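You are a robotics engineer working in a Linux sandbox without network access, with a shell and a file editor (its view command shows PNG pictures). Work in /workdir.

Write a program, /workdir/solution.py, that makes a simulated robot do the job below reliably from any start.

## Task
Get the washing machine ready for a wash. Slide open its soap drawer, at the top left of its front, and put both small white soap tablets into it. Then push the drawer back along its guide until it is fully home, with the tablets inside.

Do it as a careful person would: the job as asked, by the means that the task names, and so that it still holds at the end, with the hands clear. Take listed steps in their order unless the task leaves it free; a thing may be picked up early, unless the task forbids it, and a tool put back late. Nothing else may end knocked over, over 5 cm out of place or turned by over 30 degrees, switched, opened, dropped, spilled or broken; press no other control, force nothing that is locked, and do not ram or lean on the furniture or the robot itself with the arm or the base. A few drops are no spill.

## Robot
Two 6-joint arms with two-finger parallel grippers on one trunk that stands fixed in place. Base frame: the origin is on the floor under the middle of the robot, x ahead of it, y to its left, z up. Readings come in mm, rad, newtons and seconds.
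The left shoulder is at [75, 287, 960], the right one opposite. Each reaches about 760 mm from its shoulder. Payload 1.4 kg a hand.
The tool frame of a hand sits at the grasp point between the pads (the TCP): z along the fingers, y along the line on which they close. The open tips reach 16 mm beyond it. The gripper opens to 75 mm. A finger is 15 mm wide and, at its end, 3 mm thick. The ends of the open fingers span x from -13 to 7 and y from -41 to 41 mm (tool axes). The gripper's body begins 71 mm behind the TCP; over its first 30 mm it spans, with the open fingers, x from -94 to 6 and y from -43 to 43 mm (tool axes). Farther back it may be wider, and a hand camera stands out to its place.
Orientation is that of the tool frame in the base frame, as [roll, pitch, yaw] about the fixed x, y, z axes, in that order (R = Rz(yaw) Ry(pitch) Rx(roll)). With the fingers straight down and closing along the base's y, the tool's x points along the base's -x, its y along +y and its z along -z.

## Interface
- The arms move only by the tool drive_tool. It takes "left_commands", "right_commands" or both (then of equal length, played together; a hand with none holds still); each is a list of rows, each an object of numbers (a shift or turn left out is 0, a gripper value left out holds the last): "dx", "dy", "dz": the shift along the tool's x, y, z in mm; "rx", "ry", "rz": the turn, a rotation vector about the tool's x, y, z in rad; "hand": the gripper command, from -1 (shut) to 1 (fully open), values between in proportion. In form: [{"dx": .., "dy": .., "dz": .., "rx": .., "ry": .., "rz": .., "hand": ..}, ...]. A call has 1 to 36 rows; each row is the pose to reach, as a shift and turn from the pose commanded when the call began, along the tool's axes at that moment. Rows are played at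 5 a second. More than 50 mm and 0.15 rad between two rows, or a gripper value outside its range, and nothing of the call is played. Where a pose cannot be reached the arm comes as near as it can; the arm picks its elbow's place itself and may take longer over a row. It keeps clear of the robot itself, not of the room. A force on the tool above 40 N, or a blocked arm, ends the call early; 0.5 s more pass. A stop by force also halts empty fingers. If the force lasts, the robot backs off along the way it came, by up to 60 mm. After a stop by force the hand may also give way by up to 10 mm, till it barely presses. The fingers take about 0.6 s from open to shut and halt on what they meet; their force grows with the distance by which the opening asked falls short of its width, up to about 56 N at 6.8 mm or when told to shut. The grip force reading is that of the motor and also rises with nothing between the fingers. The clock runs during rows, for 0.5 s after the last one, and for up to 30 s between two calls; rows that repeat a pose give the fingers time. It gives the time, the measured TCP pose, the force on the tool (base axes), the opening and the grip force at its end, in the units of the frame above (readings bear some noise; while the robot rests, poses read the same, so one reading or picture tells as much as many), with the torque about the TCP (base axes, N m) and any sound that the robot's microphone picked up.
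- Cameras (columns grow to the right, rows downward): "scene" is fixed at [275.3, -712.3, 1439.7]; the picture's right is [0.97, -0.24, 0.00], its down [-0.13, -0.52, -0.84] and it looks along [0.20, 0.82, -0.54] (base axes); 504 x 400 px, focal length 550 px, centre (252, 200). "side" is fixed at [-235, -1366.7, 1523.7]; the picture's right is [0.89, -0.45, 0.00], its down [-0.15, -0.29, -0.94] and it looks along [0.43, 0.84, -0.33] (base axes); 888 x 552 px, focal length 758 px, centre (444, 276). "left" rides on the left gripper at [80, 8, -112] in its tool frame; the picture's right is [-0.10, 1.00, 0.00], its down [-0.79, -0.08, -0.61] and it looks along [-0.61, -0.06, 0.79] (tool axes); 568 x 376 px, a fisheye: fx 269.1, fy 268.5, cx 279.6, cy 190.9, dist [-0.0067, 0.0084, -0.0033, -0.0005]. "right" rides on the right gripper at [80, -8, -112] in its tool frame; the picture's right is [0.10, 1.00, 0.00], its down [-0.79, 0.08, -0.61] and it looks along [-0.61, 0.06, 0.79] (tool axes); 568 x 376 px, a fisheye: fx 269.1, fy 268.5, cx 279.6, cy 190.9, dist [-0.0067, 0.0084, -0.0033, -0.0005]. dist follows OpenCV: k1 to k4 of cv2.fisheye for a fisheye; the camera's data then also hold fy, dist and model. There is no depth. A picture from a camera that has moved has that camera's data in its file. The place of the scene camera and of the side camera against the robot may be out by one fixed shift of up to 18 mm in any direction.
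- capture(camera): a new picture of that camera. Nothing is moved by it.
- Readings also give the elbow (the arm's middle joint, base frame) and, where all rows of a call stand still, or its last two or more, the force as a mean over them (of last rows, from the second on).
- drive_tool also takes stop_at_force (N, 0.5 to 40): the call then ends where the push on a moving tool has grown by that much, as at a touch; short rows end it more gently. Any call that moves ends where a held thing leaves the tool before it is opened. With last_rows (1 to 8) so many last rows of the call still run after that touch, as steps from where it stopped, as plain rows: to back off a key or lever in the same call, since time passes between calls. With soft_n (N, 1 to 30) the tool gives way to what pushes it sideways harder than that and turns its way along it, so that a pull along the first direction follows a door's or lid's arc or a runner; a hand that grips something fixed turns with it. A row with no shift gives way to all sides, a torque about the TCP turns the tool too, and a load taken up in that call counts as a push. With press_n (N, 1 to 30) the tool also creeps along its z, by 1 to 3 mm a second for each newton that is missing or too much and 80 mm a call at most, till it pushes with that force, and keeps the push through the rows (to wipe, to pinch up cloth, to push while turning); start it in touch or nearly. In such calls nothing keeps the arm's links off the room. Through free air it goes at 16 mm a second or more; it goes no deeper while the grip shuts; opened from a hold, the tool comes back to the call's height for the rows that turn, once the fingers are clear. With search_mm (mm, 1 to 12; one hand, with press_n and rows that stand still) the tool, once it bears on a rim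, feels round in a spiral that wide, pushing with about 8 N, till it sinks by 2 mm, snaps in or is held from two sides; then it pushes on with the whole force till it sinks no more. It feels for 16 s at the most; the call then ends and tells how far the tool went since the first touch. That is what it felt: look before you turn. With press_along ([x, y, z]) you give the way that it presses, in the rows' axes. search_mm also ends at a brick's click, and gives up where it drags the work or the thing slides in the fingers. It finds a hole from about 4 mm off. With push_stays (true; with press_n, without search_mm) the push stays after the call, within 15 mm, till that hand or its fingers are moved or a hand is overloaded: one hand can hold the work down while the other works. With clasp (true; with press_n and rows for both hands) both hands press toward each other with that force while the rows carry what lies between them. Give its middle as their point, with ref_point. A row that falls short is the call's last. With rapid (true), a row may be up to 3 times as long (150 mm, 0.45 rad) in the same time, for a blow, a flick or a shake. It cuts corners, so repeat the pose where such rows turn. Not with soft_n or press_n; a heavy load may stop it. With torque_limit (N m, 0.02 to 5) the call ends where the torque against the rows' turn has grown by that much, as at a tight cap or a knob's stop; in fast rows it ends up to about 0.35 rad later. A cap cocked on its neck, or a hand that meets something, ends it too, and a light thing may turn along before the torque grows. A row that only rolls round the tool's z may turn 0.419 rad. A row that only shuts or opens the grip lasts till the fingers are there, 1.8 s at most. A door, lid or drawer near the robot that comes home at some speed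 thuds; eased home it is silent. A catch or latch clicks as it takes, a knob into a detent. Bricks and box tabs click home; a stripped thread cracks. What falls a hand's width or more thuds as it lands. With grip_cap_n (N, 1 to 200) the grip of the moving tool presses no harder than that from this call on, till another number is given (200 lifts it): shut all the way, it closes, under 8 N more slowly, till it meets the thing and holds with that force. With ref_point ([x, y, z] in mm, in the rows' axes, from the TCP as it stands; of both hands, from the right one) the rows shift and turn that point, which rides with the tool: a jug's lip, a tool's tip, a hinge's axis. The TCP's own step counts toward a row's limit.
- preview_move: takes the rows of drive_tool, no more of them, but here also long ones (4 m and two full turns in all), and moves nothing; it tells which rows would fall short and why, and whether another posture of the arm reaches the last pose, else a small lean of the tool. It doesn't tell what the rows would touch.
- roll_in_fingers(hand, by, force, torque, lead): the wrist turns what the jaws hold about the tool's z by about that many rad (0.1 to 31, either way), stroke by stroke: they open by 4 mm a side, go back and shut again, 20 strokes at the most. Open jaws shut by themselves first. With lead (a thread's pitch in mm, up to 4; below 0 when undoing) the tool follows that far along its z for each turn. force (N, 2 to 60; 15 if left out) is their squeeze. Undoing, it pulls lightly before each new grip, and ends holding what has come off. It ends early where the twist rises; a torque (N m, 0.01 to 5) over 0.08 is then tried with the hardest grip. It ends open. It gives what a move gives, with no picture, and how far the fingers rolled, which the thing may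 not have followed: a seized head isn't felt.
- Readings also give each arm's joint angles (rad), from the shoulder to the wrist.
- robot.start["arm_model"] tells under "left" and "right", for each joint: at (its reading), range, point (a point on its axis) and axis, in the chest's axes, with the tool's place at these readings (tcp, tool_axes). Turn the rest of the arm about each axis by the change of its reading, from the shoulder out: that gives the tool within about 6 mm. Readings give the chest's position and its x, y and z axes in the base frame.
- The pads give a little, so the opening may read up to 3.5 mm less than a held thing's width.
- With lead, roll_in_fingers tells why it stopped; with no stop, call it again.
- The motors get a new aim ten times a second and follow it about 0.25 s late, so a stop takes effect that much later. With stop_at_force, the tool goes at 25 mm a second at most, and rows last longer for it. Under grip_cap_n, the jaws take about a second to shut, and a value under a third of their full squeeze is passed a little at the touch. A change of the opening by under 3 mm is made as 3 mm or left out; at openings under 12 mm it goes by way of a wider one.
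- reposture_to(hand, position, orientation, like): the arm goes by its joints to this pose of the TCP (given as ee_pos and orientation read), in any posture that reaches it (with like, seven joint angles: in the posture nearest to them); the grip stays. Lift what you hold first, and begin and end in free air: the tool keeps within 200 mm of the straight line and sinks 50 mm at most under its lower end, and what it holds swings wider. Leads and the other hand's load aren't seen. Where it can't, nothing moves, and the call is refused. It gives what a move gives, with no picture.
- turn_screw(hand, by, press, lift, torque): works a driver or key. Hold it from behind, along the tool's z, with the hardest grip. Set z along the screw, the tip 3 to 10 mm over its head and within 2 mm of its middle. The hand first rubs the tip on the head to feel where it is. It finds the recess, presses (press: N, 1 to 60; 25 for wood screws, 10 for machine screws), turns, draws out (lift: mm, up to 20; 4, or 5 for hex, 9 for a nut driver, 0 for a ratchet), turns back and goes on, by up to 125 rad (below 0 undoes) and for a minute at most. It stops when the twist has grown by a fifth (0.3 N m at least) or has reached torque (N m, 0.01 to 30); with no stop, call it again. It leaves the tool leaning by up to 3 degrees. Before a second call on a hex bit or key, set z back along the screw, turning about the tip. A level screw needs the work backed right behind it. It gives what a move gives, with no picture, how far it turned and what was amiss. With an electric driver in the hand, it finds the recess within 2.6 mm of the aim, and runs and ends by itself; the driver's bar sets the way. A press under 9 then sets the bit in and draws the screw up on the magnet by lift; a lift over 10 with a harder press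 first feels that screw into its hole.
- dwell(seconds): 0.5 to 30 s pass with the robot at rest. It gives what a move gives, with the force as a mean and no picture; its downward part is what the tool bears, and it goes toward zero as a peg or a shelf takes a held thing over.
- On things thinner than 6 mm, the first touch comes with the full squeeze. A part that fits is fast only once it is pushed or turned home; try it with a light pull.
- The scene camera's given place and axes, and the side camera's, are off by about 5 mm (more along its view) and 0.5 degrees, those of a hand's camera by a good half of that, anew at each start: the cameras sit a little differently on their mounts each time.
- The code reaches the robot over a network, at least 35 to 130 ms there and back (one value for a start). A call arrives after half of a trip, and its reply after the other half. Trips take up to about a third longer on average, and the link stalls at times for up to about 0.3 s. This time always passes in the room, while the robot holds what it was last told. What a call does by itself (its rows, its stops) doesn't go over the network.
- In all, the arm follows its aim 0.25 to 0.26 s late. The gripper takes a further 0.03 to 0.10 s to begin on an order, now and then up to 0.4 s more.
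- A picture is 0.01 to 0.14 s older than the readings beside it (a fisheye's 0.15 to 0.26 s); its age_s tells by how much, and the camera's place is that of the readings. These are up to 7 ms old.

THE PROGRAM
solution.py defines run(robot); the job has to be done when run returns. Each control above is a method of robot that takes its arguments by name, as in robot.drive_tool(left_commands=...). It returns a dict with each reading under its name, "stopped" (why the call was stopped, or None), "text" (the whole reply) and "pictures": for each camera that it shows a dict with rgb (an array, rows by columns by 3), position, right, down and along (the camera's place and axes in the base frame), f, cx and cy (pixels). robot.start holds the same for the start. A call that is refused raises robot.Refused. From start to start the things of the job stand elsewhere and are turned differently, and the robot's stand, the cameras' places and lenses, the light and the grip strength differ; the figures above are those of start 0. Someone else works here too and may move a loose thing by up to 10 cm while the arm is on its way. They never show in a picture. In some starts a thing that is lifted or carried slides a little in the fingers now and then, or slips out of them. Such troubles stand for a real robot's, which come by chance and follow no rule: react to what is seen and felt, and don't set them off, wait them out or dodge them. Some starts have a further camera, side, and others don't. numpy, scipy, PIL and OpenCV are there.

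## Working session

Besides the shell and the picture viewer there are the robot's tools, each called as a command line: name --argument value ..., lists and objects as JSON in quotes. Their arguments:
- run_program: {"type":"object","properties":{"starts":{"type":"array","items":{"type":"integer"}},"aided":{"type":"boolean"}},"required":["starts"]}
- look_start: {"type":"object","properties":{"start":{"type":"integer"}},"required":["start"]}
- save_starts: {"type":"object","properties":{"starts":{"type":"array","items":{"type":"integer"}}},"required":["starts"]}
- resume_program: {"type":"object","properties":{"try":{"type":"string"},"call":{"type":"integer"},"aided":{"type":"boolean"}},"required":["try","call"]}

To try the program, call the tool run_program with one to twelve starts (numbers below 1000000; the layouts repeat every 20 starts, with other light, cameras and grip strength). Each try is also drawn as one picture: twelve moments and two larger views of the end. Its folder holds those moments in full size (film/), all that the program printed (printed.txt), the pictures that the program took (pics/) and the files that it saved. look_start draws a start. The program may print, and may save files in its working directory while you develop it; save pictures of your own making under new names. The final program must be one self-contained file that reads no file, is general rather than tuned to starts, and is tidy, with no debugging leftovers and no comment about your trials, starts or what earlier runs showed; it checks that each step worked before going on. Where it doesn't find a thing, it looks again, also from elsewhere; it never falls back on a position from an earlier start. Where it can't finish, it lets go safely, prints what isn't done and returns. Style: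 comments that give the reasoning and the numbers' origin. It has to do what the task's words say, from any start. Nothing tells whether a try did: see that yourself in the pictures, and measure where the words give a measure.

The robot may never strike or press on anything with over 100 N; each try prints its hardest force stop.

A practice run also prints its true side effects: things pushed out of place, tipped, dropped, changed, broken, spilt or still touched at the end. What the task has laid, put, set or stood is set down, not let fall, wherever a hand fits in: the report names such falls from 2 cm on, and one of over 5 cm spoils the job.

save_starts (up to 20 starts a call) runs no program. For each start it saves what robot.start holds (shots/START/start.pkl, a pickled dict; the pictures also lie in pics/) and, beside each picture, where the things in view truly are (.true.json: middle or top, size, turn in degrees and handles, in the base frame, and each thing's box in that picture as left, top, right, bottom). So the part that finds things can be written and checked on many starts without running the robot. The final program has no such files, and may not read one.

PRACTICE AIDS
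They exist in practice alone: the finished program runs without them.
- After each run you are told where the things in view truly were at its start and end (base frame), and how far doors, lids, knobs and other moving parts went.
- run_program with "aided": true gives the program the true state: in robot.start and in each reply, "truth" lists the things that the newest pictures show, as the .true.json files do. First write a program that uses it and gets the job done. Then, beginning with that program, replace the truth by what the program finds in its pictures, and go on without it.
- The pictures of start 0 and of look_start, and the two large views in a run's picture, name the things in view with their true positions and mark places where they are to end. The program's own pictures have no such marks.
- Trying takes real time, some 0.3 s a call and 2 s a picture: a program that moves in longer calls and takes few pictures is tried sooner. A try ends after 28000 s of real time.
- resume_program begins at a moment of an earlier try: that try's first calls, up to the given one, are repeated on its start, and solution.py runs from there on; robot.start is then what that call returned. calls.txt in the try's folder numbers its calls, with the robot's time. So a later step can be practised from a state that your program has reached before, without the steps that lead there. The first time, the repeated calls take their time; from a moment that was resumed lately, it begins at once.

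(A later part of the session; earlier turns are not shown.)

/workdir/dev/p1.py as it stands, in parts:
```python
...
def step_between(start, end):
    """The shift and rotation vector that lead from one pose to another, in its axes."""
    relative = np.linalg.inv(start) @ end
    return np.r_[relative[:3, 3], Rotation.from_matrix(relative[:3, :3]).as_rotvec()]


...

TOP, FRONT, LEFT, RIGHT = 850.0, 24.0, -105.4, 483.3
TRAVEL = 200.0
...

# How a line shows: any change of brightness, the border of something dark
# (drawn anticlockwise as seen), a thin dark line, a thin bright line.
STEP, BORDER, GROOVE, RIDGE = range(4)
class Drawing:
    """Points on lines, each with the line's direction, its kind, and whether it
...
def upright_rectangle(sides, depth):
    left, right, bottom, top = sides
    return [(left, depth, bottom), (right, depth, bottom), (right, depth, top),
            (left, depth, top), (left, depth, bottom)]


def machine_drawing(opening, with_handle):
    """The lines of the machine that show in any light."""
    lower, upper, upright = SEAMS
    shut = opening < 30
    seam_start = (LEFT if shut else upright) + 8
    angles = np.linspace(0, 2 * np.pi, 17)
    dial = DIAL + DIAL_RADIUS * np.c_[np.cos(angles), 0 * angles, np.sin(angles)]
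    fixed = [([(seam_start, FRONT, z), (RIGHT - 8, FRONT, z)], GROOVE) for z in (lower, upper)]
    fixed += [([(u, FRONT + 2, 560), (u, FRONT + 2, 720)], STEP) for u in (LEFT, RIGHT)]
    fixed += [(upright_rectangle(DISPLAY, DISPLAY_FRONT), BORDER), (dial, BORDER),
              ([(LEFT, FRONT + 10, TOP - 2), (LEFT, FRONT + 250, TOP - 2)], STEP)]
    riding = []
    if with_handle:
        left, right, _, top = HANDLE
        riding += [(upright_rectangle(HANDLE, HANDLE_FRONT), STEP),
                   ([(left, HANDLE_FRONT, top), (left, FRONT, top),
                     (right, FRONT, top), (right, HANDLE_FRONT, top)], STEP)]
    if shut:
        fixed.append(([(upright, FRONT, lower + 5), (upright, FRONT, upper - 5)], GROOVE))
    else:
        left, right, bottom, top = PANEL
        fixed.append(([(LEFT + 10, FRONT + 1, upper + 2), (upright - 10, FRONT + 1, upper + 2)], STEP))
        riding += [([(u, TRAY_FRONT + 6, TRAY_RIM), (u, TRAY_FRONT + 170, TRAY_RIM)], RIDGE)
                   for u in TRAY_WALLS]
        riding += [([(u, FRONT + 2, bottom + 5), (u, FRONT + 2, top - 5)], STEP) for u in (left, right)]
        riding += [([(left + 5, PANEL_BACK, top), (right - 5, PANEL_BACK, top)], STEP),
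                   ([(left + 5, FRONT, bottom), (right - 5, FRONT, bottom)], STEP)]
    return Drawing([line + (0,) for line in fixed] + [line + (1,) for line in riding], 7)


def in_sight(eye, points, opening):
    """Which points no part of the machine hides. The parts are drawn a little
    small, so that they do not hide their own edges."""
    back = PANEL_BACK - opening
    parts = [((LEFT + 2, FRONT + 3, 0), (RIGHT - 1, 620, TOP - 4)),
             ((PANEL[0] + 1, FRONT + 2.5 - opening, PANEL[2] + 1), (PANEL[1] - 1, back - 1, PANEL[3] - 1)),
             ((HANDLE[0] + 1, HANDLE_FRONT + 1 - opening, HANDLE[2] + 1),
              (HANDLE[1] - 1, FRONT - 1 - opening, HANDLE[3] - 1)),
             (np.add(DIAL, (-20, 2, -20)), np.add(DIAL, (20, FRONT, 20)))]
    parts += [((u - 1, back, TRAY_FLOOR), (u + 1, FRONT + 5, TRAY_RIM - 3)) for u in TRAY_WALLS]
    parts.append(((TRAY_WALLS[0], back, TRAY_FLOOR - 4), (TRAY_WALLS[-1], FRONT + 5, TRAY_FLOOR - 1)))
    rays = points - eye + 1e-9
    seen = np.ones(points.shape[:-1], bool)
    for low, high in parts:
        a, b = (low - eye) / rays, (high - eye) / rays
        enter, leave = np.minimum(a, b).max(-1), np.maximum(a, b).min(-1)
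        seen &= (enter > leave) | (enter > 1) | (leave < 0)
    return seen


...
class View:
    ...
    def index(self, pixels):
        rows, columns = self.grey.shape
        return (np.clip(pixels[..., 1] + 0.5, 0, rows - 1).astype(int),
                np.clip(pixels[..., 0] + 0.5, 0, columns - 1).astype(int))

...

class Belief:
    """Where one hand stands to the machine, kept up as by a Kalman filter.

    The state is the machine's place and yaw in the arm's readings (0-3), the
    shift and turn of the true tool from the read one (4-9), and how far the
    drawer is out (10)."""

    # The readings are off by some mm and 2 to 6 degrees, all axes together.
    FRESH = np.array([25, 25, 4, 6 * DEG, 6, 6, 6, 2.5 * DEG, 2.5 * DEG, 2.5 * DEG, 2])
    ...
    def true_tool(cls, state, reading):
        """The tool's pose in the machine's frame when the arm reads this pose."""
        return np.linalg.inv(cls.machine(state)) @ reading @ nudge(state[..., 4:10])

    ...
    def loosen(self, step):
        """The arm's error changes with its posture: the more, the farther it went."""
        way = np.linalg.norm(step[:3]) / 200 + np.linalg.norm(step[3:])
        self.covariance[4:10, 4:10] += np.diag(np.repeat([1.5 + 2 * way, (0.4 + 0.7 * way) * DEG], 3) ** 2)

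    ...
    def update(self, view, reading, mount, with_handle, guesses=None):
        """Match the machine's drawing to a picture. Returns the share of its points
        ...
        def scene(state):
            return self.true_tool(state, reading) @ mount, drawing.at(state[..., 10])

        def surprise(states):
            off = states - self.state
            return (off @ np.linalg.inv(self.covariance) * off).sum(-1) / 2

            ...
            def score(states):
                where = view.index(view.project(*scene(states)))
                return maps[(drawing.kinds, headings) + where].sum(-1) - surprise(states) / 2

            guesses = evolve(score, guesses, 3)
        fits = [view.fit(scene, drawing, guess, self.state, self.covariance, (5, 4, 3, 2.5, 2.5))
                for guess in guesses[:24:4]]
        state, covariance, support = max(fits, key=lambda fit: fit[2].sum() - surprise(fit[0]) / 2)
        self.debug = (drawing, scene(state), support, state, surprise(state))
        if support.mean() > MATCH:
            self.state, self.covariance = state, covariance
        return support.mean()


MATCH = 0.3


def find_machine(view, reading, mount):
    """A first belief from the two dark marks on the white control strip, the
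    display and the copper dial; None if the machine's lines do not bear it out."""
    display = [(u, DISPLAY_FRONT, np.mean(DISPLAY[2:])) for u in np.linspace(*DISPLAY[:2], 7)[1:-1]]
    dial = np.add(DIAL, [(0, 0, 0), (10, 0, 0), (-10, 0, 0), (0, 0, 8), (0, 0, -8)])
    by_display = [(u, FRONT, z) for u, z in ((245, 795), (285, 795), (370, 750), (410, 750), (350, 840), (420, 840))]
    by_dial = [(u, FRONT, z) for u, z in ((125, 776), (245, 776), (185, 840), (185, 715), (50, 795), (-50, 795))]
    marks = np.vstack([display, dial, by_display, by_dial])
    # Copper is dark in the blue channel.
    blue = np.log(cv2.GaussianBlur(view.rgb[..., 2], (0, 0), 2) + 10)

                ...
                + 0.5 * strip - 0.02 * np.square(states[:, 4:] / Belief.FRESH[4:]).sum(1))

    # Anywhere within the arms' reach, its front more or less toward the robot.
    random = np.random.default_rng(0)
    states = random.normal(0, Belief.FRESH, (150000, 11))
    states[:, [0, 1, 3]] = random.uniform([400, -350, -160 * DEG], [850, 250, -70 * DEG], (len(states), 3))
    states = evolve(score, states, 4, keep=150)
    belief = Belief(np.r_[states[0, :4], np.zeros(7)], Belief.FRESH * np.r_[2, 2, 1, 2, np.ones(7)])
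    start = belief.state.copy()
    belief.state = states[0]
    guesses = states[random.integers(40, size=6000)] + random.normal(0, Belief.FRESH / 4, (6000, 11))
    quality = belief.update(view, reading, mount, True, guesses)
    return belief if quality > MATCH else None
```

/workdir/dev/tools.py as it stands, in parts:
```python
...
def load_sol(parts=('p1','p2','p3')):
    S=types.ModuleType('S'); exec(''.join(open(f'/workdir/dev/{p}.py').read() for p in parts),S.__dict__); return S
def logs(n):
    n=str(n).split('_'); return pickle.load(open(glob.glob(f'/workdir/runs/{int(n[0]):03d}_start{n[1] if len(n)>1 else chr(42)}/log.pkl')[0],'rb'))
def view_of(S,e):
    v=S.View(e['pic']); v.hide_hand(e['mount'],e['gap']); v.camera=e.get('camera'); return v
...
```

```bash
cd /workdir/dev; cat p4.py; cat harness.py; cat tools.py; cat ov.py
```

```text
# ------------------------------------------------------------------- the job

def stance_of(u, d, z, heading, tilt, roll=0):
    return np.array([u, d, z, heading * DEG, tilt * DEG, roll * DEG])


OPEN = 75.0
GRIP_FORCE = 18.0       # ample for a tablet of some 15 g, and too little to crack it

# Where the left hand looks for the machine (base frame: x, y, z, heading, tilt):
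# near its own start, and a hand's width above the machine's top.
SEARCH_POSES = [(370, 70, 960, -40, 45), (350, 40, 970, -62, 42), (330, 110, 980, -30, 50), (400, 20, 970, -48, 35)]
# Where the right hand looks at the front of the top, and into the wide compartment.
TOP_VIEWS = [stance_of(110, -30, 960, 130, 35), stance_of(60, -10, 950, 150, 42), stance_of(200, 20, 960, 120, 30)]
TRAY_VIEWS = [stance_of(-20, -60, 930, 165, 50, 90), stance_of(-20, -30, 920, 150, 45, 80)]
TOP_AREA = (LEFT + 10, 300, FRONT + 8, 230)


class Job:
    def __init__(self, robot):
        self.left, self.right = Hand(robot, "left"), Hand(robot, "right")
        self.handle = None          # the left hand's stance on the shut drawer's handle
        self.pinch = None           # where it took hold (as read), and the opening then
        self.taken_from = None      # the grasp of a tablet that the right hand holds
        self.inside = []
        self.to_do = ["open the drawer", "put both tablets in", "push the drawer home"]

    # The drawer.

    def locate_machine(self):
        hand = self.left
        for x, y, z, heading, tilt in SEARCH_POSES:
            hand.play([pose((x, y, z), aimed(heading * DEG, tilt * DEG))], OPEN)
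            hand.belief = find_machine(hand.photograph(), hand.reading(), hand.mount)
            if hand.belief:
                hand.looked_from = hand.reading()
                return
        raise Trouble("the washing machine was not found")

    def before_handle(self, distance):
        """The pinching pose for the drawer as it stands, drawn back along the fingers."""
        tool = shifted(tool_at(self.handle), [0, -self.left.belief.state[10], 0])
        return shifted(tool, -distance * tool[:3, 2])

    def look_at_handle(self):
        for distance in (70, 95, 50):
            self.left.go(self.before_handle(distance), gap=HANDLE_OPENING)
            if self.left.look().match > MATCH:
                return
        raise Trouble("the drawer's handle could not be made out")

    def take_handle(self):
        hand = self.left
        for _ in range(3):
            self.look_at_handle()
            self.handle = plan_handle(hand)
            hand.steer(self.before_handle(32), 3, tries=3)
            hand.look()
            hand.glide([self.before_handle(distance) for distance in (20, 10)])
            hand.steer(self.before_handle(0), 2, tries=5)
            hand.grip(0)
            if self.holds_handle():
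                self.pinch = hand.reading()[:3, 3], hand.belief.state[10]
                return
            hand.grip(HANDLE_OPENING)
        raise Trouble("the fingers got no hold of the handle")

    def holds_handle(self):
        # 24 mm high, and wider to slanted fingers.
        return 18 < self.left.gap() < 36

    def outward(self):
        return -Belief.machine(self.left.belief.state)[:3, 1]

    def opening(self):
        place, opening = self.pinch
        return opening + (self.left.reading()[:3, 3] - place) @ self.outward()

    def slide(self, distance, pace):
        """Move the held handle along its guide; returns how far it followed."""
        hand, before = self.left, self.opening()
        hand.play([shifted(hand.command, distance * self.outward())], pace=pace)
        return abs(self.opening() - before)

    def strain(self):
        """How far the command leads the hand along the guide; a mm is about a newton."""
        return (self.left.command[:3, 3] - self.left.reading()[:3, 3]) @ self.outward()

    def release_handle(self):
        hand = self.left
        if self.pinch is not None:
            hand.belief.set_opening(max(self.opening(), 0), 4)
            self.pinch = None
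            hand.play([shifted(hand.command, -self.strain() * self.outward())], pace=8)
            hand.grip(HANDLE_OPENING)
            hand.play([shifted(hand.command, -40 * hand.command[:3, 2])], pace=8)

    def open_drawer(self):
        hand = self.left
        self.handle = plan_handle(hand)
        hand.go(shifted(self.before_handle(150), [0, 0, 60]), gap=HANDLE_OPENING)
        hand.look()
        for _ in range(3):
            self.take_handle()
            for _ in range(10):
                missing = TRAVEL - self.opening()
                # A drawer takes 25 N at the most; one that holds out beyond that is at its stop.
                if missing < 2 or self.strain() > 38 or not self.holds_handle():
                    break
                if self.slide(missing, 12) < 1 and missing < 10:
                    break
            if self.holds_handle() and self.opening() > TRAVEL - 15:
                self.slide(-0.7 * self.strain(), 8)
                return
            self.release_handle()
        raise Trouble("the drawer did not come out")

    def shut_drawer(self):
        hand = self.left
        for _ in range(3):
            if self.pinch is None:
                self.take_handle()
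            self.slide(7 - self.opening() - self.strain(), 10)
            # The rest in small steps, so that it comes home silently. Stretched out, the
            # arm gives only a mm for 5 N. A catch may need 25 N, and clicks as it takes.
            clicked = False
            for _ in range(25):
                stands = self.slide(-2, 1) < 0.8
                clicked |= "click" in hand.reply["text"]
                push = hand.force() @ self.outward()
                if stands and push > (18 if clicked else 32) or hand.reply["stopped"]:
                    break
            self.release_handle()
            self.look_at_handle()
            if hand.belief.state[10] < 2:
                hand.go(shifted(self.before_handle(150), [0, 0, 40]))
                return
        raise Trouble("the drawer is still %.0f mm out" % hand.belief.state[10])

    # The tablets.

    def ground(self, tablets=(), berth=12):
        return Ground(self.right.belief.state[10], tablets, berth)

    def look_from(self, stance):
        hand = self.right
        hand.go(route(hand, [stance], self.ground(), hand_shape(OPEN), 30, room=25), gap=OPEN)
        return hand.look()

    def survey(self, wanted):
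        """The tablets on the top, from as many viewpoints as it takes to see those wanted."""
        tablets = []
        for stance in TOP_VIEWS:
            view = self.look_from(stance)
            if view.match > MATCH:
                tablets += [new for new in find_tablets(view, TOP, TOP_AREA)
                            if all(np.linalg.norm(new[:2] - old[:2]) > 20 for old in tablets)]
            if len(tablets) >= wanted:
                break
        return tablets

    def pick(self, tablets):
        """Take the tablet that is easiest to get at. Returns its grasp, or None."""
        hand, opening = self.right, self.right.belief.state[10]
        plans = [plan_grasp(hand, tablet, [other for other in tablets if other is not tablet], opening)
                 for tablet in tablets]
        choice = int(np.argmin([plan[0] for plan in plans]))
        tablet, others = tablets[choice], tablets[:choice] + tablets[choice + 1:]
        _, stance, width, gap = plans[choice]

        def hover(back, up):
            toward = np.array([np.cos(stance[3]), np.sin(stance[3]), 0, 0, 0, 0])
            return stance - back * toward + [0, 0, up, 0, 0, 0]

        shape = hand_shape(gap)
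        for back, up in ((70, 85), (22, 42)):
            hand.go(route(hand, [hover(back, up)], self.ground(tablets, 5), shape, 30, room=10), gap=gap)
            seen = find_tablets(hand.look(), TOP, np.repeat(tablet[:2], 2) + [-25, 25, -25, 25])
            if not seen:
                return None
            tablet = seen[0]
            _, stance, width, gap = plan_grasp(hand, tablet, others, opening)
        hand.glide(route(hand, [hover(22, 42), hover(4, 22), hover(0, 12)], self.ground(others, 2), shape, 16))
        hand.touch_down(tool_at(stance))
        hand.grip(0, grip_cap_n=GRIP_FORCE)
        self.taken_from = hand.tool()
        held = np.linalg.inv(hand.tool()) @ pose(tablet[:3] + [0, 0, TABLET[2] / 2], yawed(tablet[3]))
        load = np.vstack([hand_shape(width + 12), placed(np.linalg.inv(hand.tool()), tablet_corners(tablet))])
        lifted = hover(12, 32)
        if not self.holds_tablet():
            hand.grip(gap)
        hand.go(route(hand, [hover(0, 15), lifted], self.ground(others, 2), shape, 20), pace=8)
        if self.holds_tablet():
            return lifted, load, held, others
        self.taken_from = None
        return None

    def holds_tablet(self):
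        # From its thickness, less the pads' give, to its diagonal.
        return 10 < self.right.gap() < 44 and self.right.reply["right_grip_force"] > 5

    def deliver(self, lifted, load, held, others):
        """Set the held tablet down in the wide compartment. False if it slipped on the way."""
        hand, opening = self.right, self.right.belief.state[10]
        release = plan_release(hand, load, held, self.ground(self.inside, 5), opening)
        # Low over the top to the compartment's mouth: it is never over the floor.
        mouth = np.r_[release[0] + 10, FRONT + 10, lifted[2], (lifted[3:] + release[3:]) / 2]
        above = np.r_[release[:2], TOP + 15, release[3:]]
        if not hand.go(route(hand, [lifted, mouth, above], self.ground(others), load, 25, room=14), pace=20):
            return False
        hand.look()
        ground = self.ground(self.inside, 5)
        release = plan_release(hand, load, held, ground, hand.belief.state[10])
        above = np.r_[release[:2], TRAY_RIM + 30, release[3:]]
        path = route(hand, [above, release], ground, load, 14)
        hand.glide(path)
        hand.steer(path[-1], 3.5, tries=2)
        kept = self.holds_tablet()
        hand.grip(hand.gap() + 12)
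        self.taken_from = None
        hand.glide(path[-2::-2])
        hand.go(route(hand, [above + [10, 0, 45, 0, 0, 0]], ground, load, 30, room=20), pace=15)
        return kept

    def count_inside(self, expected):
        opening = self.right.belief.state[10]
        area = (TRAY_WALLS[0] + 8, TRAY_WALLS[1] - 8, TRAY_FRONT - opening + 8, FRONT)
        for stance in TRAY_VIEWS:
            view = self.look_from(stance)
            self.inside = find_tablets(view, TRAY_FLOOR, area)
            if len(self.inside) >= expected:
                break

    def load_tablets(self):
        state = self.left.belief.state
        # The other arm has errors of its own: of the left one's belief only the machine's place carries over.
        self.right.belief = Belief(np.r_[state[:4], np.zeros(6), self.opening()],
                                   np.r_[8, 8, 4, 2 * DEG, Belief.FRESH[4:10], 5])
        delivered = 0
        for _ in range(10):
            tablets = self.survey(2 - delivered)
            if not tablets:
                break
            grasp = self.pick(tablets)
            if grasp and self.deliver(*grasp):
                delivered += 1
                self.count_inside(delivered)
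            if delivered == 2:
                return
        raise Trouble("only %d of the tablets got into the drawer" % delivered)

    def clear_right_hand(self):
        self.right.go(tool_at(stance_of(260, -130, 990, 130, 35)))

    def let_go(self):
        self.release_handle()

    def carry_out(self):
        self.locate_machine()
        self.open_drawer()
        self.to_do.pop(0)
        self.load_tablets()
        self.to_do.pop(0)
        self.clear_right_hand()
        self.shut_drawer()
        self.to_do.pop(0)


def run(robot):
    job = Job(robot)
    try:
        job.carry_out()
        print("Done: both tablets are in the drawer, and it is home.")
    except (Trouble, robot.Refused) as trouble:
        job.let_go()
        print("Stopped, because %s. Not done: %s." % (trouble, ", ".join(job.to_do)))


# ======================= DEV HARNESS =======================
import pickle, copy, time, traceback, sys
np.set_printoptions(precision=1, suppress=True, linewidth=220)
LOG = []; TXT = []; TRUTH = {}; JOB = []
SC = np.array([1, 1, 1, 57.3, 1, 1, 1, 57.3, 57.3, 57.3, 1])
def note(*a): TXT.append(' '.join(str(x) for x in a))
def caller():
    f = sys._getframe(2); n = []
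    while f and len(n) < 4:
        if f.f_code.co_name not in ('go', 'play', 'wrap', '_play', '_look', '_grip', '<module>', 'carry_out', 'run', '_run'): n.append(f.f_code.co_name)
        f = f.f_back
    return '<'.join(n[:2])
def take(r):
    for t in r.get('truth') or []:
        if t['name'].endswith('drawer') and 'M' not in TRUTH:
            H = np.array(t['handles'][0]) - np.array(t['axis']) * t['now']; TRUTH['M'] = np.linalg.inv(pose([H[0], H[1], 0], yawed(-135 * DEG)))
    tabs = [np.r_[placed(TRUTH['M'], [t['centre']])[0] - [0, 0, 7], (t['yaw'] + 135) * DEG, t['tilt']] for t in r.get('truth') or [] if 'tablet' in t['name'] and 'M' in TRUTH]
    s = [t['now'] for t in r.get('truth') or [] if t['name'].endswith('drawer')]
    return tabs, s
class Proxy:
    def __init__(s, r): s.r = r; s.start = r.start; s.Refused = r.Refused; s.tabs, s.s = take(r.start); s.n = 0
    def drive_tool(s, **k): s.n += 1; return s.r.drive_tool(**k)
    def capture(s, **k): s.n += 1; r = s.r.capture(**k); s.tabs, s.s = take(r); s.keys = list(r); return r
_play0 = Hand.play
def _play(self, poses, gap=None, *a, **k):
    ok = _play0(self, poses, gap, *a, **k); r = self.reply
    t = self.tool() if self.belief else self.reading(); e = self.reading()[:3, 3] - self.command[:3, 3]
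    note(self.robot.n, '%.0fs' % r['t'], self.side[0], caller(), 'tip', t[:3, 3] + 16 * t[:3, 2], 'lag', e, 'F', self.force(), 'gap', self.gap(), r[self.side + '_grip_force'], 'slk %.0f %.0f' % arm_slack(self.side, self.command), ('STOP ' + str(r['stopped'])) if r['stopped'] else '', [l for l in r['text'].splitlines() if 'sound' in l.lower() or 'hear' in l.lower()] or '')
    return ok
Hand.play = _play
_photo0 = Hand.photograph
def _photo(self):
    v = _photo0(self); v.tabs = self.robot.tabs
    LOG.append(dict(side=self.side, tag=caller(), pic=v.picture, reading=self.reading(), gap=self.gap(), mount=self.mount, tabs=self.robot.tabs, s=self.robot.s, n=self.robot.n, finds=[],
                    prior=copy.deepcopy((self.belief.state, self.belief.covariance)) if self.belief else None, looked=self.looked_from, M=TRUTH.get('M')))
    return v
Hand.photograph = _photo
_look0 = Hand.look
def _look(self):
    before = self.tool(); v = _look0(self); d = step_between(before, self.tool())
    LOG[-1].update(state=self.belief.state.copy(), cov=self.belief.covariance.copy(), match=v.match, camera=v.camera, tag=caller())
    note(self.robot.n, 'LOOK', len(LOG) - 1, self.side[0], caller(), 'match %.2f' % v.match, 'jump', self.tool()[:3, 3] - before[:3, 3], d[3:] / DEG, 'state', self.belief.state * SC, 'true s', self.robot.s)
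    return v
Hand.look = _look
_find0 = find_tablets
def find_tablets(view, level, area, *a, **k):
    true = [t[:4] for t in view.tabs if abs(t[2] - level) < 25 and area[0] - 10 < t[0] < area[1] + 10 and area[2] - 10 < t[1] < area[3] + 10]
    got = true if USE_TRUTH else _find0(view, level, area, *a, **k)
    LOG[-1]['finds'].append((level, np.array(area), got))
    note('   tablets', [np.r_[t[:3], np.degrees(t[3]) % 180] for t in got], 'true', [np.r_[t[:3], np.degrees(t[3]) % 180, t[4]] for t in view.tabs])
    return got
for _n in ('plan_grasp', 'plan_release', 'plan_handle'):
    def _w(f, n):
        def wrap(*a, **k):
            r = f(*a, **k); st = r[1] if n == 'plan_grasp' else r
            note('   ', n, st * [1, 1, 1, 57.3, 57.3, 57.3], ('cost %.1f w %.0f gap %.0f' % (r[0], r[2], r[3])) if n == 'plan_grasp' else ''); return r
        return wrap
    globals()[_n] = _w(globals()[_n], _n)
_grip0 = Hand.grip
def _grip(self, gap, **k):
    if EXTRA and self.side == 'right':
        b = copy.deepcopy(self.belief); lf = self.looked_from; self.look(); self.belief = b; self.looked_from = lf
    return _grip0(self, gap, **k)
Hand.grip = _grip
EXTRA = USE_TRUTH
_run = run
def run(robot):
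    t0 = time.time(); p = Proxy(robot)
    try: _run(p)
    except Exception: note(traceback.format_exc()); print(traceback.format_exc()[-600:])
    open('trace.txt', 'w').write('\n'.join(TXT).replace('array', '')); pickle.dump(LOG, open('log.pkl', 'wb'))
    print('calls', p.n, 'looks', len(LOG), 'real %.0fs' % (time.time() - t0), 'low matches', ['%d:%.2f' % (i, e['match']) for i, e in enumerate(LOG) if e.get('match', 1) < 0.45])
import numpy as np, cv2, pickle, sys, time
np.set_printoptions(precision=1,suppress=True,linewidth=200)
def reading_of(S,l,h): return S.pose(l[h+'_ee_pos'],S.Rotation.from_euler('xyz',l[h+'_orientation']).as_matrix())
def nominal_of(S,pic,rd):
    C=np.array([pic['right'],pic['down'],pic['along']]).T
    return np.linalg.inv(rd)@S.pose(pic['position'],S.Rotation.from_matrix(C).as_matrix())
def overlay(view,cam,pts,sup,sc=1.5,txt=''):
    v=view.picture['rgb'][:,:,::-1].copy(); v[~view.free]=v[~view.free]//2+np.uint8([40,0,0])
    v=cv2.resize(v,None,fx=sc,fy=sc,interpolation=cv2.INTER_CUBIC)
    for q,s in zip(view.project(cam,pts),sup): cv2.circle(v,tuple(((q+.5)*sc-.5).round().astype(int).tolist()),1,(0,255,0) if s>.4 else (0,0,255),-1)
    cv2.putText(v,txt,(5,18),0,.55,(0,255,255),2)
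    return v
def sheet(ims,nc,name='/workdir/pics/v.png'):
    ims=list(ims)
    while len(ims)%nc: ims.append(ims[0]*0)
    cv2.imwrite(name,np.vstack([np.hstack(ims[r:r+nc]) for r in range(0,len(ims),nc)]))
import types,glob
def load_sol(parts=('p1','p2','p3')):
    S=types.ModuleType('S'); exec(''.join(open(f'/workdir/dev/{p}.py').read() for p in parts),S.__dict__); return S
def logs(n):
    n=str(n).split('_'); return pickle.load(open(glob.glob(f'/workdir/runs/{int(n[0]):03d}_start{n[1] if len(n)>1 else chr(42)}/log.pkl')[0],'rb'))
def view_of(S,e):
    v=S.View(e['pic']); v.hide_hand(e['mount'],e['gap']); v.camera=e.get('camera'); return v
def show(S,e,sc=1.5,txt='',state=None):
    v=view_of(S,e); st=e['state'] if state is None else state; cam=S.Belief.true_tool(st,e['reading'])@e['mount']
    dr=S.machine_drawing(st[10],e['side']=='left'); pts=dr.at(st[10]); dr.keep(S.in_sight(cam[:3,3],pts,st[10])&v.free[v.index(v.project(cam,pts))]); pts=dr.at(st[10])
    o,c=v.nearest_lines(v.project(cam,pts),v.normals(cam,pts,dr.directions),dr.kinds,2.5)
    sup=np.minimum(c/.12,1)/(1+(3*o/2.5)**2)
    for t in e['tabs']:
        q=S.tablet_corners(t); pts=np.vstack([pts,q]); sup=np.r_[sup,np.ones(8)]
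    return overlay(v,cam,pts,sup,sc,txt)
from tools import *
S=load_sol(); L=logs(sys.argv[1]); nc=int(sys.argv[2])
sheet([show(S,L[int(i)],{1:2.5,2:1.5,3:1}[nc],f"{i} {L[int(i)]['tag']} {L[int(i)]['match']:.2f}") for i in sys.argv[3:]],nc)
```

```bash
cd /workdir/dev; cat ba3.py; cat t7.py; ls ../runs; ls ../shots | head -30
```

```text
from tools import *
S=load_sol(); STEP,BORDER,GROOVE,RIDGE=range(4)
G=dict(zs0=727.1,zs1=827.9,us=109.9,ul=-105.4,ur=483.3,du0=313.3,du1=456.7,dz0=782.2,dz1=810.6,dd=20.9,cd=1.8,cr=20.2,f=24.,
 hu0=-57.3,hu1=62.5,hz0=742.8,hz1=766.3,hd=-1.1,tlu=-105.4,tlz=848.,sd=25.,sz=830.,w0=-79.4,w1=6.2,w2=49.6,w3=90.4,z0=813.7,z1=812.,z3=813.7,
 pu0=-101.4,pu1=107.6,pz0=732.3,pz1=821.7,pb=44.,pf=25.,pz2=822.,fw=46.4,c=2.5)
def lines(g,s,side):
    f=g['f']; shut=s<30; u0=(g['ul'] if shut else g['us'])+8; a=np.linspace(0,2*np.pi,17); L=[]
    def add(n,c,k,r=0): L.append((n,np.array(c,float)-[0,s*r,0],k))
    add('seam0',[(u0,f,g['zs0']),(470,f,g['zs0'])],GROOVE); add('seam1',[(u0,f,g['zs1']),(470,f,g['zs1'])],GROOVE)
    for n in('ul','ur'): add(n,[(g[n],f+2,560),(g[n],f+2,720)],STEP)
    add('disp',S.upright_rectangle((g['du0'],g['du1'],g['dz0'],g['dz1']),g['dd']),BORDER)
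    add('dial',(185,g['cd'],776)+g['cr']*np.c_[np.cos(a),0*a,np.sin(a)],BORDER)
    if side=='right': add('tl',[(g['tlu'],40,g['tlz']),(g['tlu'],280,g['tlz'])],STEP)
    else:
        add('h',S.upright_rectangle((g['hu0'],g['hu1'],g['hz0'],g['hz1']),g['hd']),STEP,1)
        add('ht',[(g['hu0'],g['hd'],g['hz1']),(g['hu0'],f,g['hz1']),(g['hu1'],f,g['hz1']),(g['hu1'],g['hd'],g['hz1'])],STEP,1)
    if shut: add('seamv',[(g['us'],f,732),(g['us'],f,822)],GROOVE)
    else:
        add('slab',[(-92,g['sd'],g['sz']),(100,g['sd'],g['sz'])],STEP)
        for w,z in(('w0','z0'),('w1','z1'),('w2','z1'),('w3','z3')): add(w,[(g[w],53,g[z]),(g[w],216,g[z])],RIDGE,1)
        for n in('pu0','pu1'): add(n,[(g[n],f+2,738),(g[n],f+2,816)],STEP,1)
        add('pb',[(-95,g['pb'],g['pz1']),(102,g['pb'],g['pz1'])],STEP,1); add('p0',[(-95,f,g['pz0']),(102,f,g['pz0'])],STEP,1)
        if side=='right': add('pf',[(-95,g['pf'],g['pz2']),(102,g['pf'],g['pz2'])],STEP,1)
    return L
def tablines(g,t,eye):
    T=S.pose(t[:3]+[0,0,7],S.yawed(t[3])); e=S.placed(np.linalg.inv(T),[eye])[0]; h=np.array([18,12,7.]); c=g['c']; out=[]
    for ax in range(3):
        i,j=(ax+1)%3,(ax+2)%3
        def octa(c): return np.array([(a*(h[i]-k*c),b*(h[j]-(1-k)*c)) for a in(1,-1) for b in(1,-1) for k in(0,1)])
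        o=octa(2.5); v=e[[i,j]]; r=v-o; ang=np.arctan2(r[:,0]*v[1]-r[:,1]*v[0],r@v)
        for k in(ang.argmin(),ang.argmax()):
            p=np.zeros((2,3)); p[:,[i,j]]=octa(c)[k]; p[:,ax]=np.array([-1,1])*(h[ax]-3)
            out.append(('tab',S.placed(T,p),STEP))
    return out
def sample(g,im,counts=None):
    L=lines(g,im['s'],im['side'])
    for t in im['tabs']: L+=tablines(g,t,im['eye'])
    P=[];T=[];K=[];N=[];cn=[];q=0
    for n,c,k in L:
        for a,b in zip(c[:-1],c[1:]):
            l=np.linalg.norm(b-a); m=counts[q] if counts else max(1,round(l/(2.5 if n=='tab' else 7))); q+=1; cn.append(m)
            P.append(a+np.outer((np.arange(m)+.5)/m,b-a)); T+=[(b-a)/l]*m; K+=[k]*m; N+=[n]*m
    return np.vstack(P),np.array(T),np.array(K),np.array(N),cn
def gather(runs):
    ims=[]
    for r in runs:
        L=logs(r); last=0
        for i,e in enumerate(L):
            if e['s']: last=e['s'][0]
            if 'state' not in e or e['match']<.33 or (r=='9_12' and i>3): continue
            v=view_of(S,e); T=S.Belief.true_tool(e['state'],e['reading']); cam=T@e['mount']
            tabs=[t for t in e['tabs'] if abs(t[2]-850)<1 and t[4]<1 and e['side']=='right' and cam[2,3]>875 and np.linalg.norm(t[:3]-T[:3,3])>25]
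            if e['side']=='right' and not e['finds']: v.free&=np.hypot(*(np.indices(v.free.shape)-np.array([170,280])[:,None,None]))>60
            ims.append(dict(v=v,cam=cam,cam0=cam,s=last,side=e['side'],tabs=tabs,eye=cam[:3,3],name=f'{r}:{i}',e=e,tag=e['tag']))
    return ims
if __name__=='__main__':
    ims=gather(sys.argv[1:])
    old=pickle.load(open('ba.pkl','rb'))[1]
    for im in old:
        v=S.View(im['pic']); v.free&=~im['mask']; cam=S.pose(im['p'],im['C'])
        ims.append(dict(v=v,cam=cam,cam0=cam,s=im['s'],side='left' if im['s']<5 or im['p'][1]<-230 else 'right',tabs=[],eye=cam[:3,3],name=im['name'],tag=''))
    free=list(G); nf=len(free); g00=np.array([G[k] for k in free])
    for R in (6,5,4,3,3,2.5,2.5,2.5):
        A=np.eye(nf)/4**2; b=(g00-np.array([G[k] for k in free]))/4**2; keep=[]; res={}
        for im in ims:
            v=im['v']; cam=im['cam']; P,T,K,N,cn=sample(G,im); x=v.project(cam,P); n=v.normals(cam,P,T)
            ok=S.in_sight(cam[:3,3],P,im['s'])&v.free[v.index(x)]
            o,c=v.nearest_lines(x,n,K,R); w=ok*np.minimum(c/np.where(N=='tab',.05,.12),1)
            Jc=np.array([((v.project(cam@S.nudge(np.eye(6)[j]*h),P)-x)*n).sum(1)/h for j,h in enumerate([.01]*3+[1e-5]*3)]).T
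            Jg=np.array([((v.project(cam,sample({**G,k:G[k]+.01},im,cn)[0])-x)*n).sum(1)/.01 for k in free]).T
            pri=np.diag(1/np.r_[[8.]*3,[.04]*3]**2); back=S.step_between(cam,im['cam0']); d=np.zeros(6)
            for _ in range(5):
                ww=w/(1+(3*(o-Jc@d)/R)**2); H=Jc.T@(Jc*ww[:,None])+pri; bc=Jc.T@(o*ww)+pri@back; d=np.linalg.solve(H,bc)
            B=Jc.T@(Jg*ww[:,None]); Hi=np.linalg.inv(H)
            A+=Jg.T@(Jg*ww[:,None])-B.T@Hi@B; b+=Jg.T@(o*ww)-B.T@Hi@bc; keep.append((Hi,B,bc))
            for nm in set(N[ok]): res.setdefault((im['side'][0],nm),[]).extend(zip((o-Jc@d)[ok&(N==nm)],ww[ok&(N==nm)]))
        dg=np.linalg.solve(A,b)
        for k,x in zip(free,dg): G[k]+=x
        for im,(Hi,B,bc) in zip(ims,keep): im['cam']=im['cam']@S.nudge(Hi@(bc-B@dg))
    print({k:round(float(v),1) for k,v in G.items()}); print(dict(zip(free,np.sqrt(np.diag(np.linalg.inv(A))).round(1).tolist())))
    print(' '.join(f'{k[0]}.{k[1]}:{len(v)}/{np.median(np.abs(np.array(v)[:,0])):.2f}/{np.mean(np.array(v)[:,1]):.2f}' for k,v in sorted(res.items())))
    pickle.dump(G,open('G.pkl','wb'))
    for im in ims:
        if im['name'][:4] in('9_2:','9_7:') or im['name'][:2]=='8:':
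            T=im['cam']@np.linalg.inv(im['e']['mount']); T0=im['cam0']@np.linalg.inv(im['e']['mount']); print(im['name'],im['tag'][:12],T[:3,3]-T0[:3,3],end=' | ')
from tools import *
S=load_sol(); rows=[]
for r in ('9_2','9_11','9_7','9_1','9_0'):
    L=logs(r); ims=[]
    for i,e in enumerate(L):
        if e['side']!='right' or not e['finds']: continue
        v=view_of(S,e)
        for level,area,got in e['finds']:
            for t in got[:1]:
                c=v.project(v.camera,np.array([t[:3]+[0,0,7]]))[0]; w=int(269*60/np.linalg.norm(v.camera[:3,3]-t[:3]))
                a=cv2.getRectSubPix(np.ascontiguousarray(e['pic']['rgb'][:,:,::-1]),(w,w),tuple(map(float,c)))
                a=cv2.resize(cv2.rotate(a,cv2.ROTATE_180),(200,200),interpolation=cv2.INTER_CUBIC); a=np.uint8(np.clip(a*(150/a.mean()),0,255)); cv2.putText(a,f'{r} {i}',(3,14),0,.45,(0,0,255),1); ims.append(a)
    rows+=(ims+[ims[0]*0]*8)[:8]
sheet(rows,8)
002_start12
003_start12
004_start12
005_start6
006_start6
007_start6
008_start6
009_start0
009_start1
009_start11
009_start12
009_start2
009_start7
0
1
10
11
12
13
14
15
16
17
18
19
2
3
4
5
6
7
8
9
```

```bash
cd /workdir/dev; cp p1.py p1_old.py; python3 - <<'E'
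s=open('p1.py').read()
a=s.index('TOP, FRONT, LEFT, RIGHT'); b=s.index('# How a line shows')
s=s[:a]+'''TOP, FRONT, LEFT, RIGHT = 850.0, 24.9, -107.1, 484.0
TRAVEL = 200.0
TRAY_FLOOR, TRAY_RIM, TRAY_FRONT = 741.0, 815.0, 46.4
TRAY_WALLS = (-80.6, 4.5, 48.3, 88.9)       # the wide compartment is the first
PANEL = (-105.9, 107.2, 731.5, 824.0)       # the drawer's front: left, right, bottom, top
PANEL_BACK = 43.0
HANDLE = (-60.0, 60.9, 744.1, 767.1)
HANDLE_FRONT = -2.4
DISPLAY = (314.4, 457.4, 782.9, 811.4)
DISPLAY_FRONT = 21.9
DIAL, DIAL_RADIUS = (185.0, 2.7, 776.0), 20.2
SEAMS = (727.6, 829.0, 109.0)               # round the control strip: lower, upper, upright
TABLET = np.array([36.0, 24.0, 14.0])
CHAMFER = 3.3                               # on all of a tablet's edges

'''+s[b:]
a=s.index('def machine_drawing'); b=s.index('def in_sight')
s=s[:a]+'''def machine_drawing(opening, from_front):
    """The lines of the machine that show in any light, seen from in front of the
    handle or else from above. Its edges are rounded, so their outlines lie a
    millimetre or two off the faces' planes."""
    lower, upper, upright = SEAMS
    shut = opening < 30
    seam_start = (LEFT if shut else upright) + 8
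    angles = np.linspace(0, 2 * np.pi, 17)
    dial = DIAL + DIAL_RADIUS * np.c_[np.cos(angles), 0 * angles, np.sin(angles)]
    fixed = [([(seam_start, FRONT, z), (RIGHT - 12, FRONT, z)], GROOVE) for z in (lower, upper)]
    fixed += [([(u, FRONT + 2, 560), (u, FRONT + 2, 720)], STEP) for u in (LEFT - 3.8, RIGHT)]
    fixed += [(upright_rectangle(DISPLAY, DISPLAY_FRONT), BORDER), (dial, BORDER)]
    riding = []
    if from_front:
        left, right, _, top = HANDLE
        riding += [(upright_rectangle(HANDLE, HANDLE_FRONT), STEP),
                   ([(left, HANDLE_FRONT, top), (left, FRONT, top),
                     (right, FRONT, top), (right, HANDLE_FRONT, top)], STEP)]
    else:
        fixed.append(([(LEFT, FRONT + 15, TOP - 0.3), (LEFT, FRONT + 255, TOP - 0.3)], STEP))
    if shut:
        fixed.append(([(upright, FRONT, lower + 5), (upright, FRONT, upper - 5)], GROOVE))
    else:
        left, right, bottom, top = PANEL
        fixed.append(([(LEFT + 15, FRONT + 1.5, upper + 0.8), (upright - 10, FRONT + 1.5, upper + 0.8)], STEP))
        riding += [([(u, TRAY_FRONT + 6, TRAY_RIM + z), (u, TRAY_FRONT + 170, TRAY_RIM + z)], RIDGE)
                   for u, z in zip(TRAY_WALLS, (1.6, -1, -1, 0.2))]
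        riding += [([(u, FRONT + 2, bottom + 6), (u, FRONT + 2, top - 8)], STEP) for u in (left, right)]
        across = [(PANEL_BACK, top + 1), (FRONT, bottom)] + [(FRONT - 1.7, top - 0.6)] * (not from_front)
        riding += [([(left + 10, d, z), (right - 5, d, z)], STEP) for d, z in across]
    return Drawing([line + (0,) for line in fixed] + [line + (1,) for line in riding], 7)


'''+s[b:]
s=s.replace('with_handle','from_front')
s=s.replace('''

MATCH = 0.3


def find_machine''','''

def find_machine''')
s=s.replace('''class Belief:''','''# The share of the drawing that has to lie on lines of a picture. The right pose
# gives a third to nine tenths, by the light; a wrong one a quarter at the most.
MATCH = 0.3


class Belief:''')
s=s.replace("        self.debug = (drawing, scene(state), support, state, surprise(state))\n","")
s=s.replace("    start = belief.state.copy()\n","")
open('p1.py','w').write(s)
E
cat > t9.py <<'E'
# replay looks with the present drawing
from tools import *
S=load_sol()
for r in sys.argv[1:]:
    L=logs(r); out=[]
    for i,e in enumerate(L):
        if 'state' not in e or (r=='9_12' and i>3): continue
        v=view_of(S,e); b=S.Belief(e['prior'][0],np.ones(11)); b.covariance=e['prior'][1].copy(); b.loosen(S.step_between(e['looked'],e['reading']))
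        m=b.update(v,e['reading'],e['mount'],e['side']=='left')
        T=S.Belief.true_tool(b.state,e['reading']); T0=S.Belief.true_tool(e['state'],e['reading'])
        out.append(f"{i}{e['side'][0]} {e['match']:.2f}>{m:.2f} {(T[:3,3]-T0[:3,3]).round().astype(int)}")
        e['state'],e['cov'],e['match'],e['camera']=b.state,b.covariance,m,T@e['mount']
    print(r,' | '.join(out)); pickle.dump(L,open(f'/tmp/L{r}.pkl','wb'))
E
(python3 t9.py 8_6 9_2 9_11 > /tmp/a.txt &  python3 t9.py 9_7 9_1 9_0 9_12; wait; cat /tmp/a.txt); python3 t7.py
```

```text
9_7 1l 0.67>0.63 [ 0 -5  1] | 2l 0.57>0.60 [-2 -1  4] | 3l 0.49>0.48 [-2 -3  1] | 4r 0.79>0.87 [1 3 0] | 5r 0.63>0.81 [-2 -5 -2] | 6r 0.68>0.88 [-1 -8 -1] | 7r 0.59>0.78 [ 0 -5  1] | 8r 0.67>0.65 [ 2 -4  4] | 9r 0.44>0.49 [0 0 0] | 10r 0.70>0.77 [-1 -1  2] | 11r 0.81>0.86 [0 1 2] | 12r 0.00>0.00 [0 0 0] | 13r 0.90>0.94 [-3  0  1] | 14r 0.00>0.00 [0 0 0] | 15r 0.60>0.64 [ 2 -4  4] | 16r 0.44>0.47 [0 0 1] | 17r 0.69>0.79 [-1 -1  2] | 18l 0.49>0.53 [-2 -1  2]
9_1 1l 0.67>0.67 [-2 -6  2] | 2l 0.61>0.61 [-3 -5  4] | 3l 0.50>0.51 [-3 -3  3] | 4r 0.74>0.79 [0 3 0] | 5r 0.64>0.75 [-2  0 -2] | 6r 0.68>0.82 [-1 -4  0] | 7r 0.69>0.82 [-1 -5  1] | 8r 0.69>0.65 [ 2 -4  5] | 9r 0.49>0.61 [ 2 -2  0] | 10r 0.71>0.76 [-1 -1  2] | 11r 0.78>0.81 [0 1 2] | 12r 0.81>0.81 [2 2 2] | 13r 0.82>0.80 [0 2 0] | 14r 0.74>0.77 [0 1 1] | 15r 0.62>0.66 [ 1 -1  3] | 16r 0.49>0.54 [ 5 -1  3] | 17r 0.74>0.78 [-1 -1  2] | 18l 0.53>0.59 [-4 -2  1]
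9_0 1l 0.70>0.67 [-3 -4  3] | 2l 0.59>0.54 [-2  1  2] | 3l 0.57>0.53 [-4 -1  2] | 4r 0.81>0.85 [ 0  4 -1] | 5r 0.66>0.75 [ 0  2 -1] | 6r 0.69>0.78 [3 1 3] | 7r 0.66>0.83 [2 2 1] | 8r 0.76>0.78 [1 2 1] | 9r 0.70>0.76 [0 3 0] | 10r 0.75>0.78 [-2  2 -3] | 11r 0.76>0.80 [-4  2 -3] | 12r 0.63>0.58 [ 2 -4  5] | 13r 0.39>0.47 [-1  0  0] | 14r 0.72>0.78 [-1  0  2] | 15r 0.81>0.79 [1 2 1] | 16r 0.76>0.86 [ 0 -5  1] | 17r 0.79>0.80 [ 0 -5  0] | 18r 0.74>0.70 [ 0 -4  1] | 19r 0.80>0.81 [1 2 1] | 20r 0.81>0.78 [3 0 6] | 21r 0.76>0.87 [1 2 0]
9_12 1l 0.62>0.63 [-2  0  5] | 2l 0.62>0.65 [-1 -1  1] | 3l 0.63>0.64 [-1  0  1]
8_6 1l 0.57>0.55 [-1 -2  1] | 2l 0.40>0.60 [-2 -1  1] | 3l 0.35>0.48 [-3 -3  1] | 4r 0.79>0.86 [ 1  5 -2] | 5r 0.80>0.83 [ 1  3 -2] | 6r 0.87>0.94 [-2  3 -3] | 7r 0.63>0.68 [ 3 -4  3] | 8r 0.72>0.75 [-1  0  3] | 9r 0.77>0.80 [ 0  5 -1] | 10r 0.79>0.82 [-2  0  0] | 11r 0.90>0.89 [-3  0  2] | 12r 0.65>0.69 [ 2 -6  3] | 13r 0.74>0.77 [-1 -1  3] | 14l 0.41>0.55 [-2  0  1]
9_2 1l 0.65>0.61 [-1 -4  2] | 2l 0.55>0.61 [-2 -1  3] | 3l 0.47>0.46 [-2 -3  1] | 4r 0.70>0.78 [ 1  5 -1] | 5r 0.55>0.68 [ 0  3 -2] | 6r 0.52>0.70 [-2  3 -1] | 7r 0.49>0.72 [-1 -5  2] | 8r 0.52>0.59 [-2 -2  1] | 9r 0.19>0.21 [0 0 0] | 10r 0.50>0.63 [ 0 29  1] | 11r 0.74>0.76 [1 2 1] | 12r 0.80>0.80 [1 2 0] | 13r 0.83>0.84 [0 2 0] | 14r 0.61>0.65 [-1  1  0] | 15r 0.56>0.58 [ 1 -1  2] | 16r 0.26>0.24 [0 0 0] | 17r 0.54>0.54 [0 1 2] | 18l 0.49>0.52 [-2 -1  2]
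9_11 1l 0.66>0.63 [-1 -7  1] | 2l 0.66>0.60 [-4 -2  3] | 3l 0.47>0.47 [-2 -2  2] | 4r 0.76>0.84 [ 0  4 -1] | 5r 0.75>0.81 [0 2 0] | 6r 0.79>0.78 [-2  2 -3] | 7r 0.78>0.79 [-4  1 -3] | 8r 0.54>0.60 [-2  0  0] | 9r 0.21>0.25 [0 0 0] | 10r 0.68>0.74 [-1 -1  2] | 11r 0.79>0.80 [0 1 2] | 12r 0.00>0.00 [0 0 0] | 13r 0.90>0.92 [-1 -1  1] | 14r 0.39>0.42 [3 0 0] | 15r 0.54>0.61 [0 1 1] | 16r 0.42>0.35 [ 0 -1  2] | 17r 0.75>0.77 [-1 -1  2] | 18l 0.54>0.57 [-2 -2  2]
```

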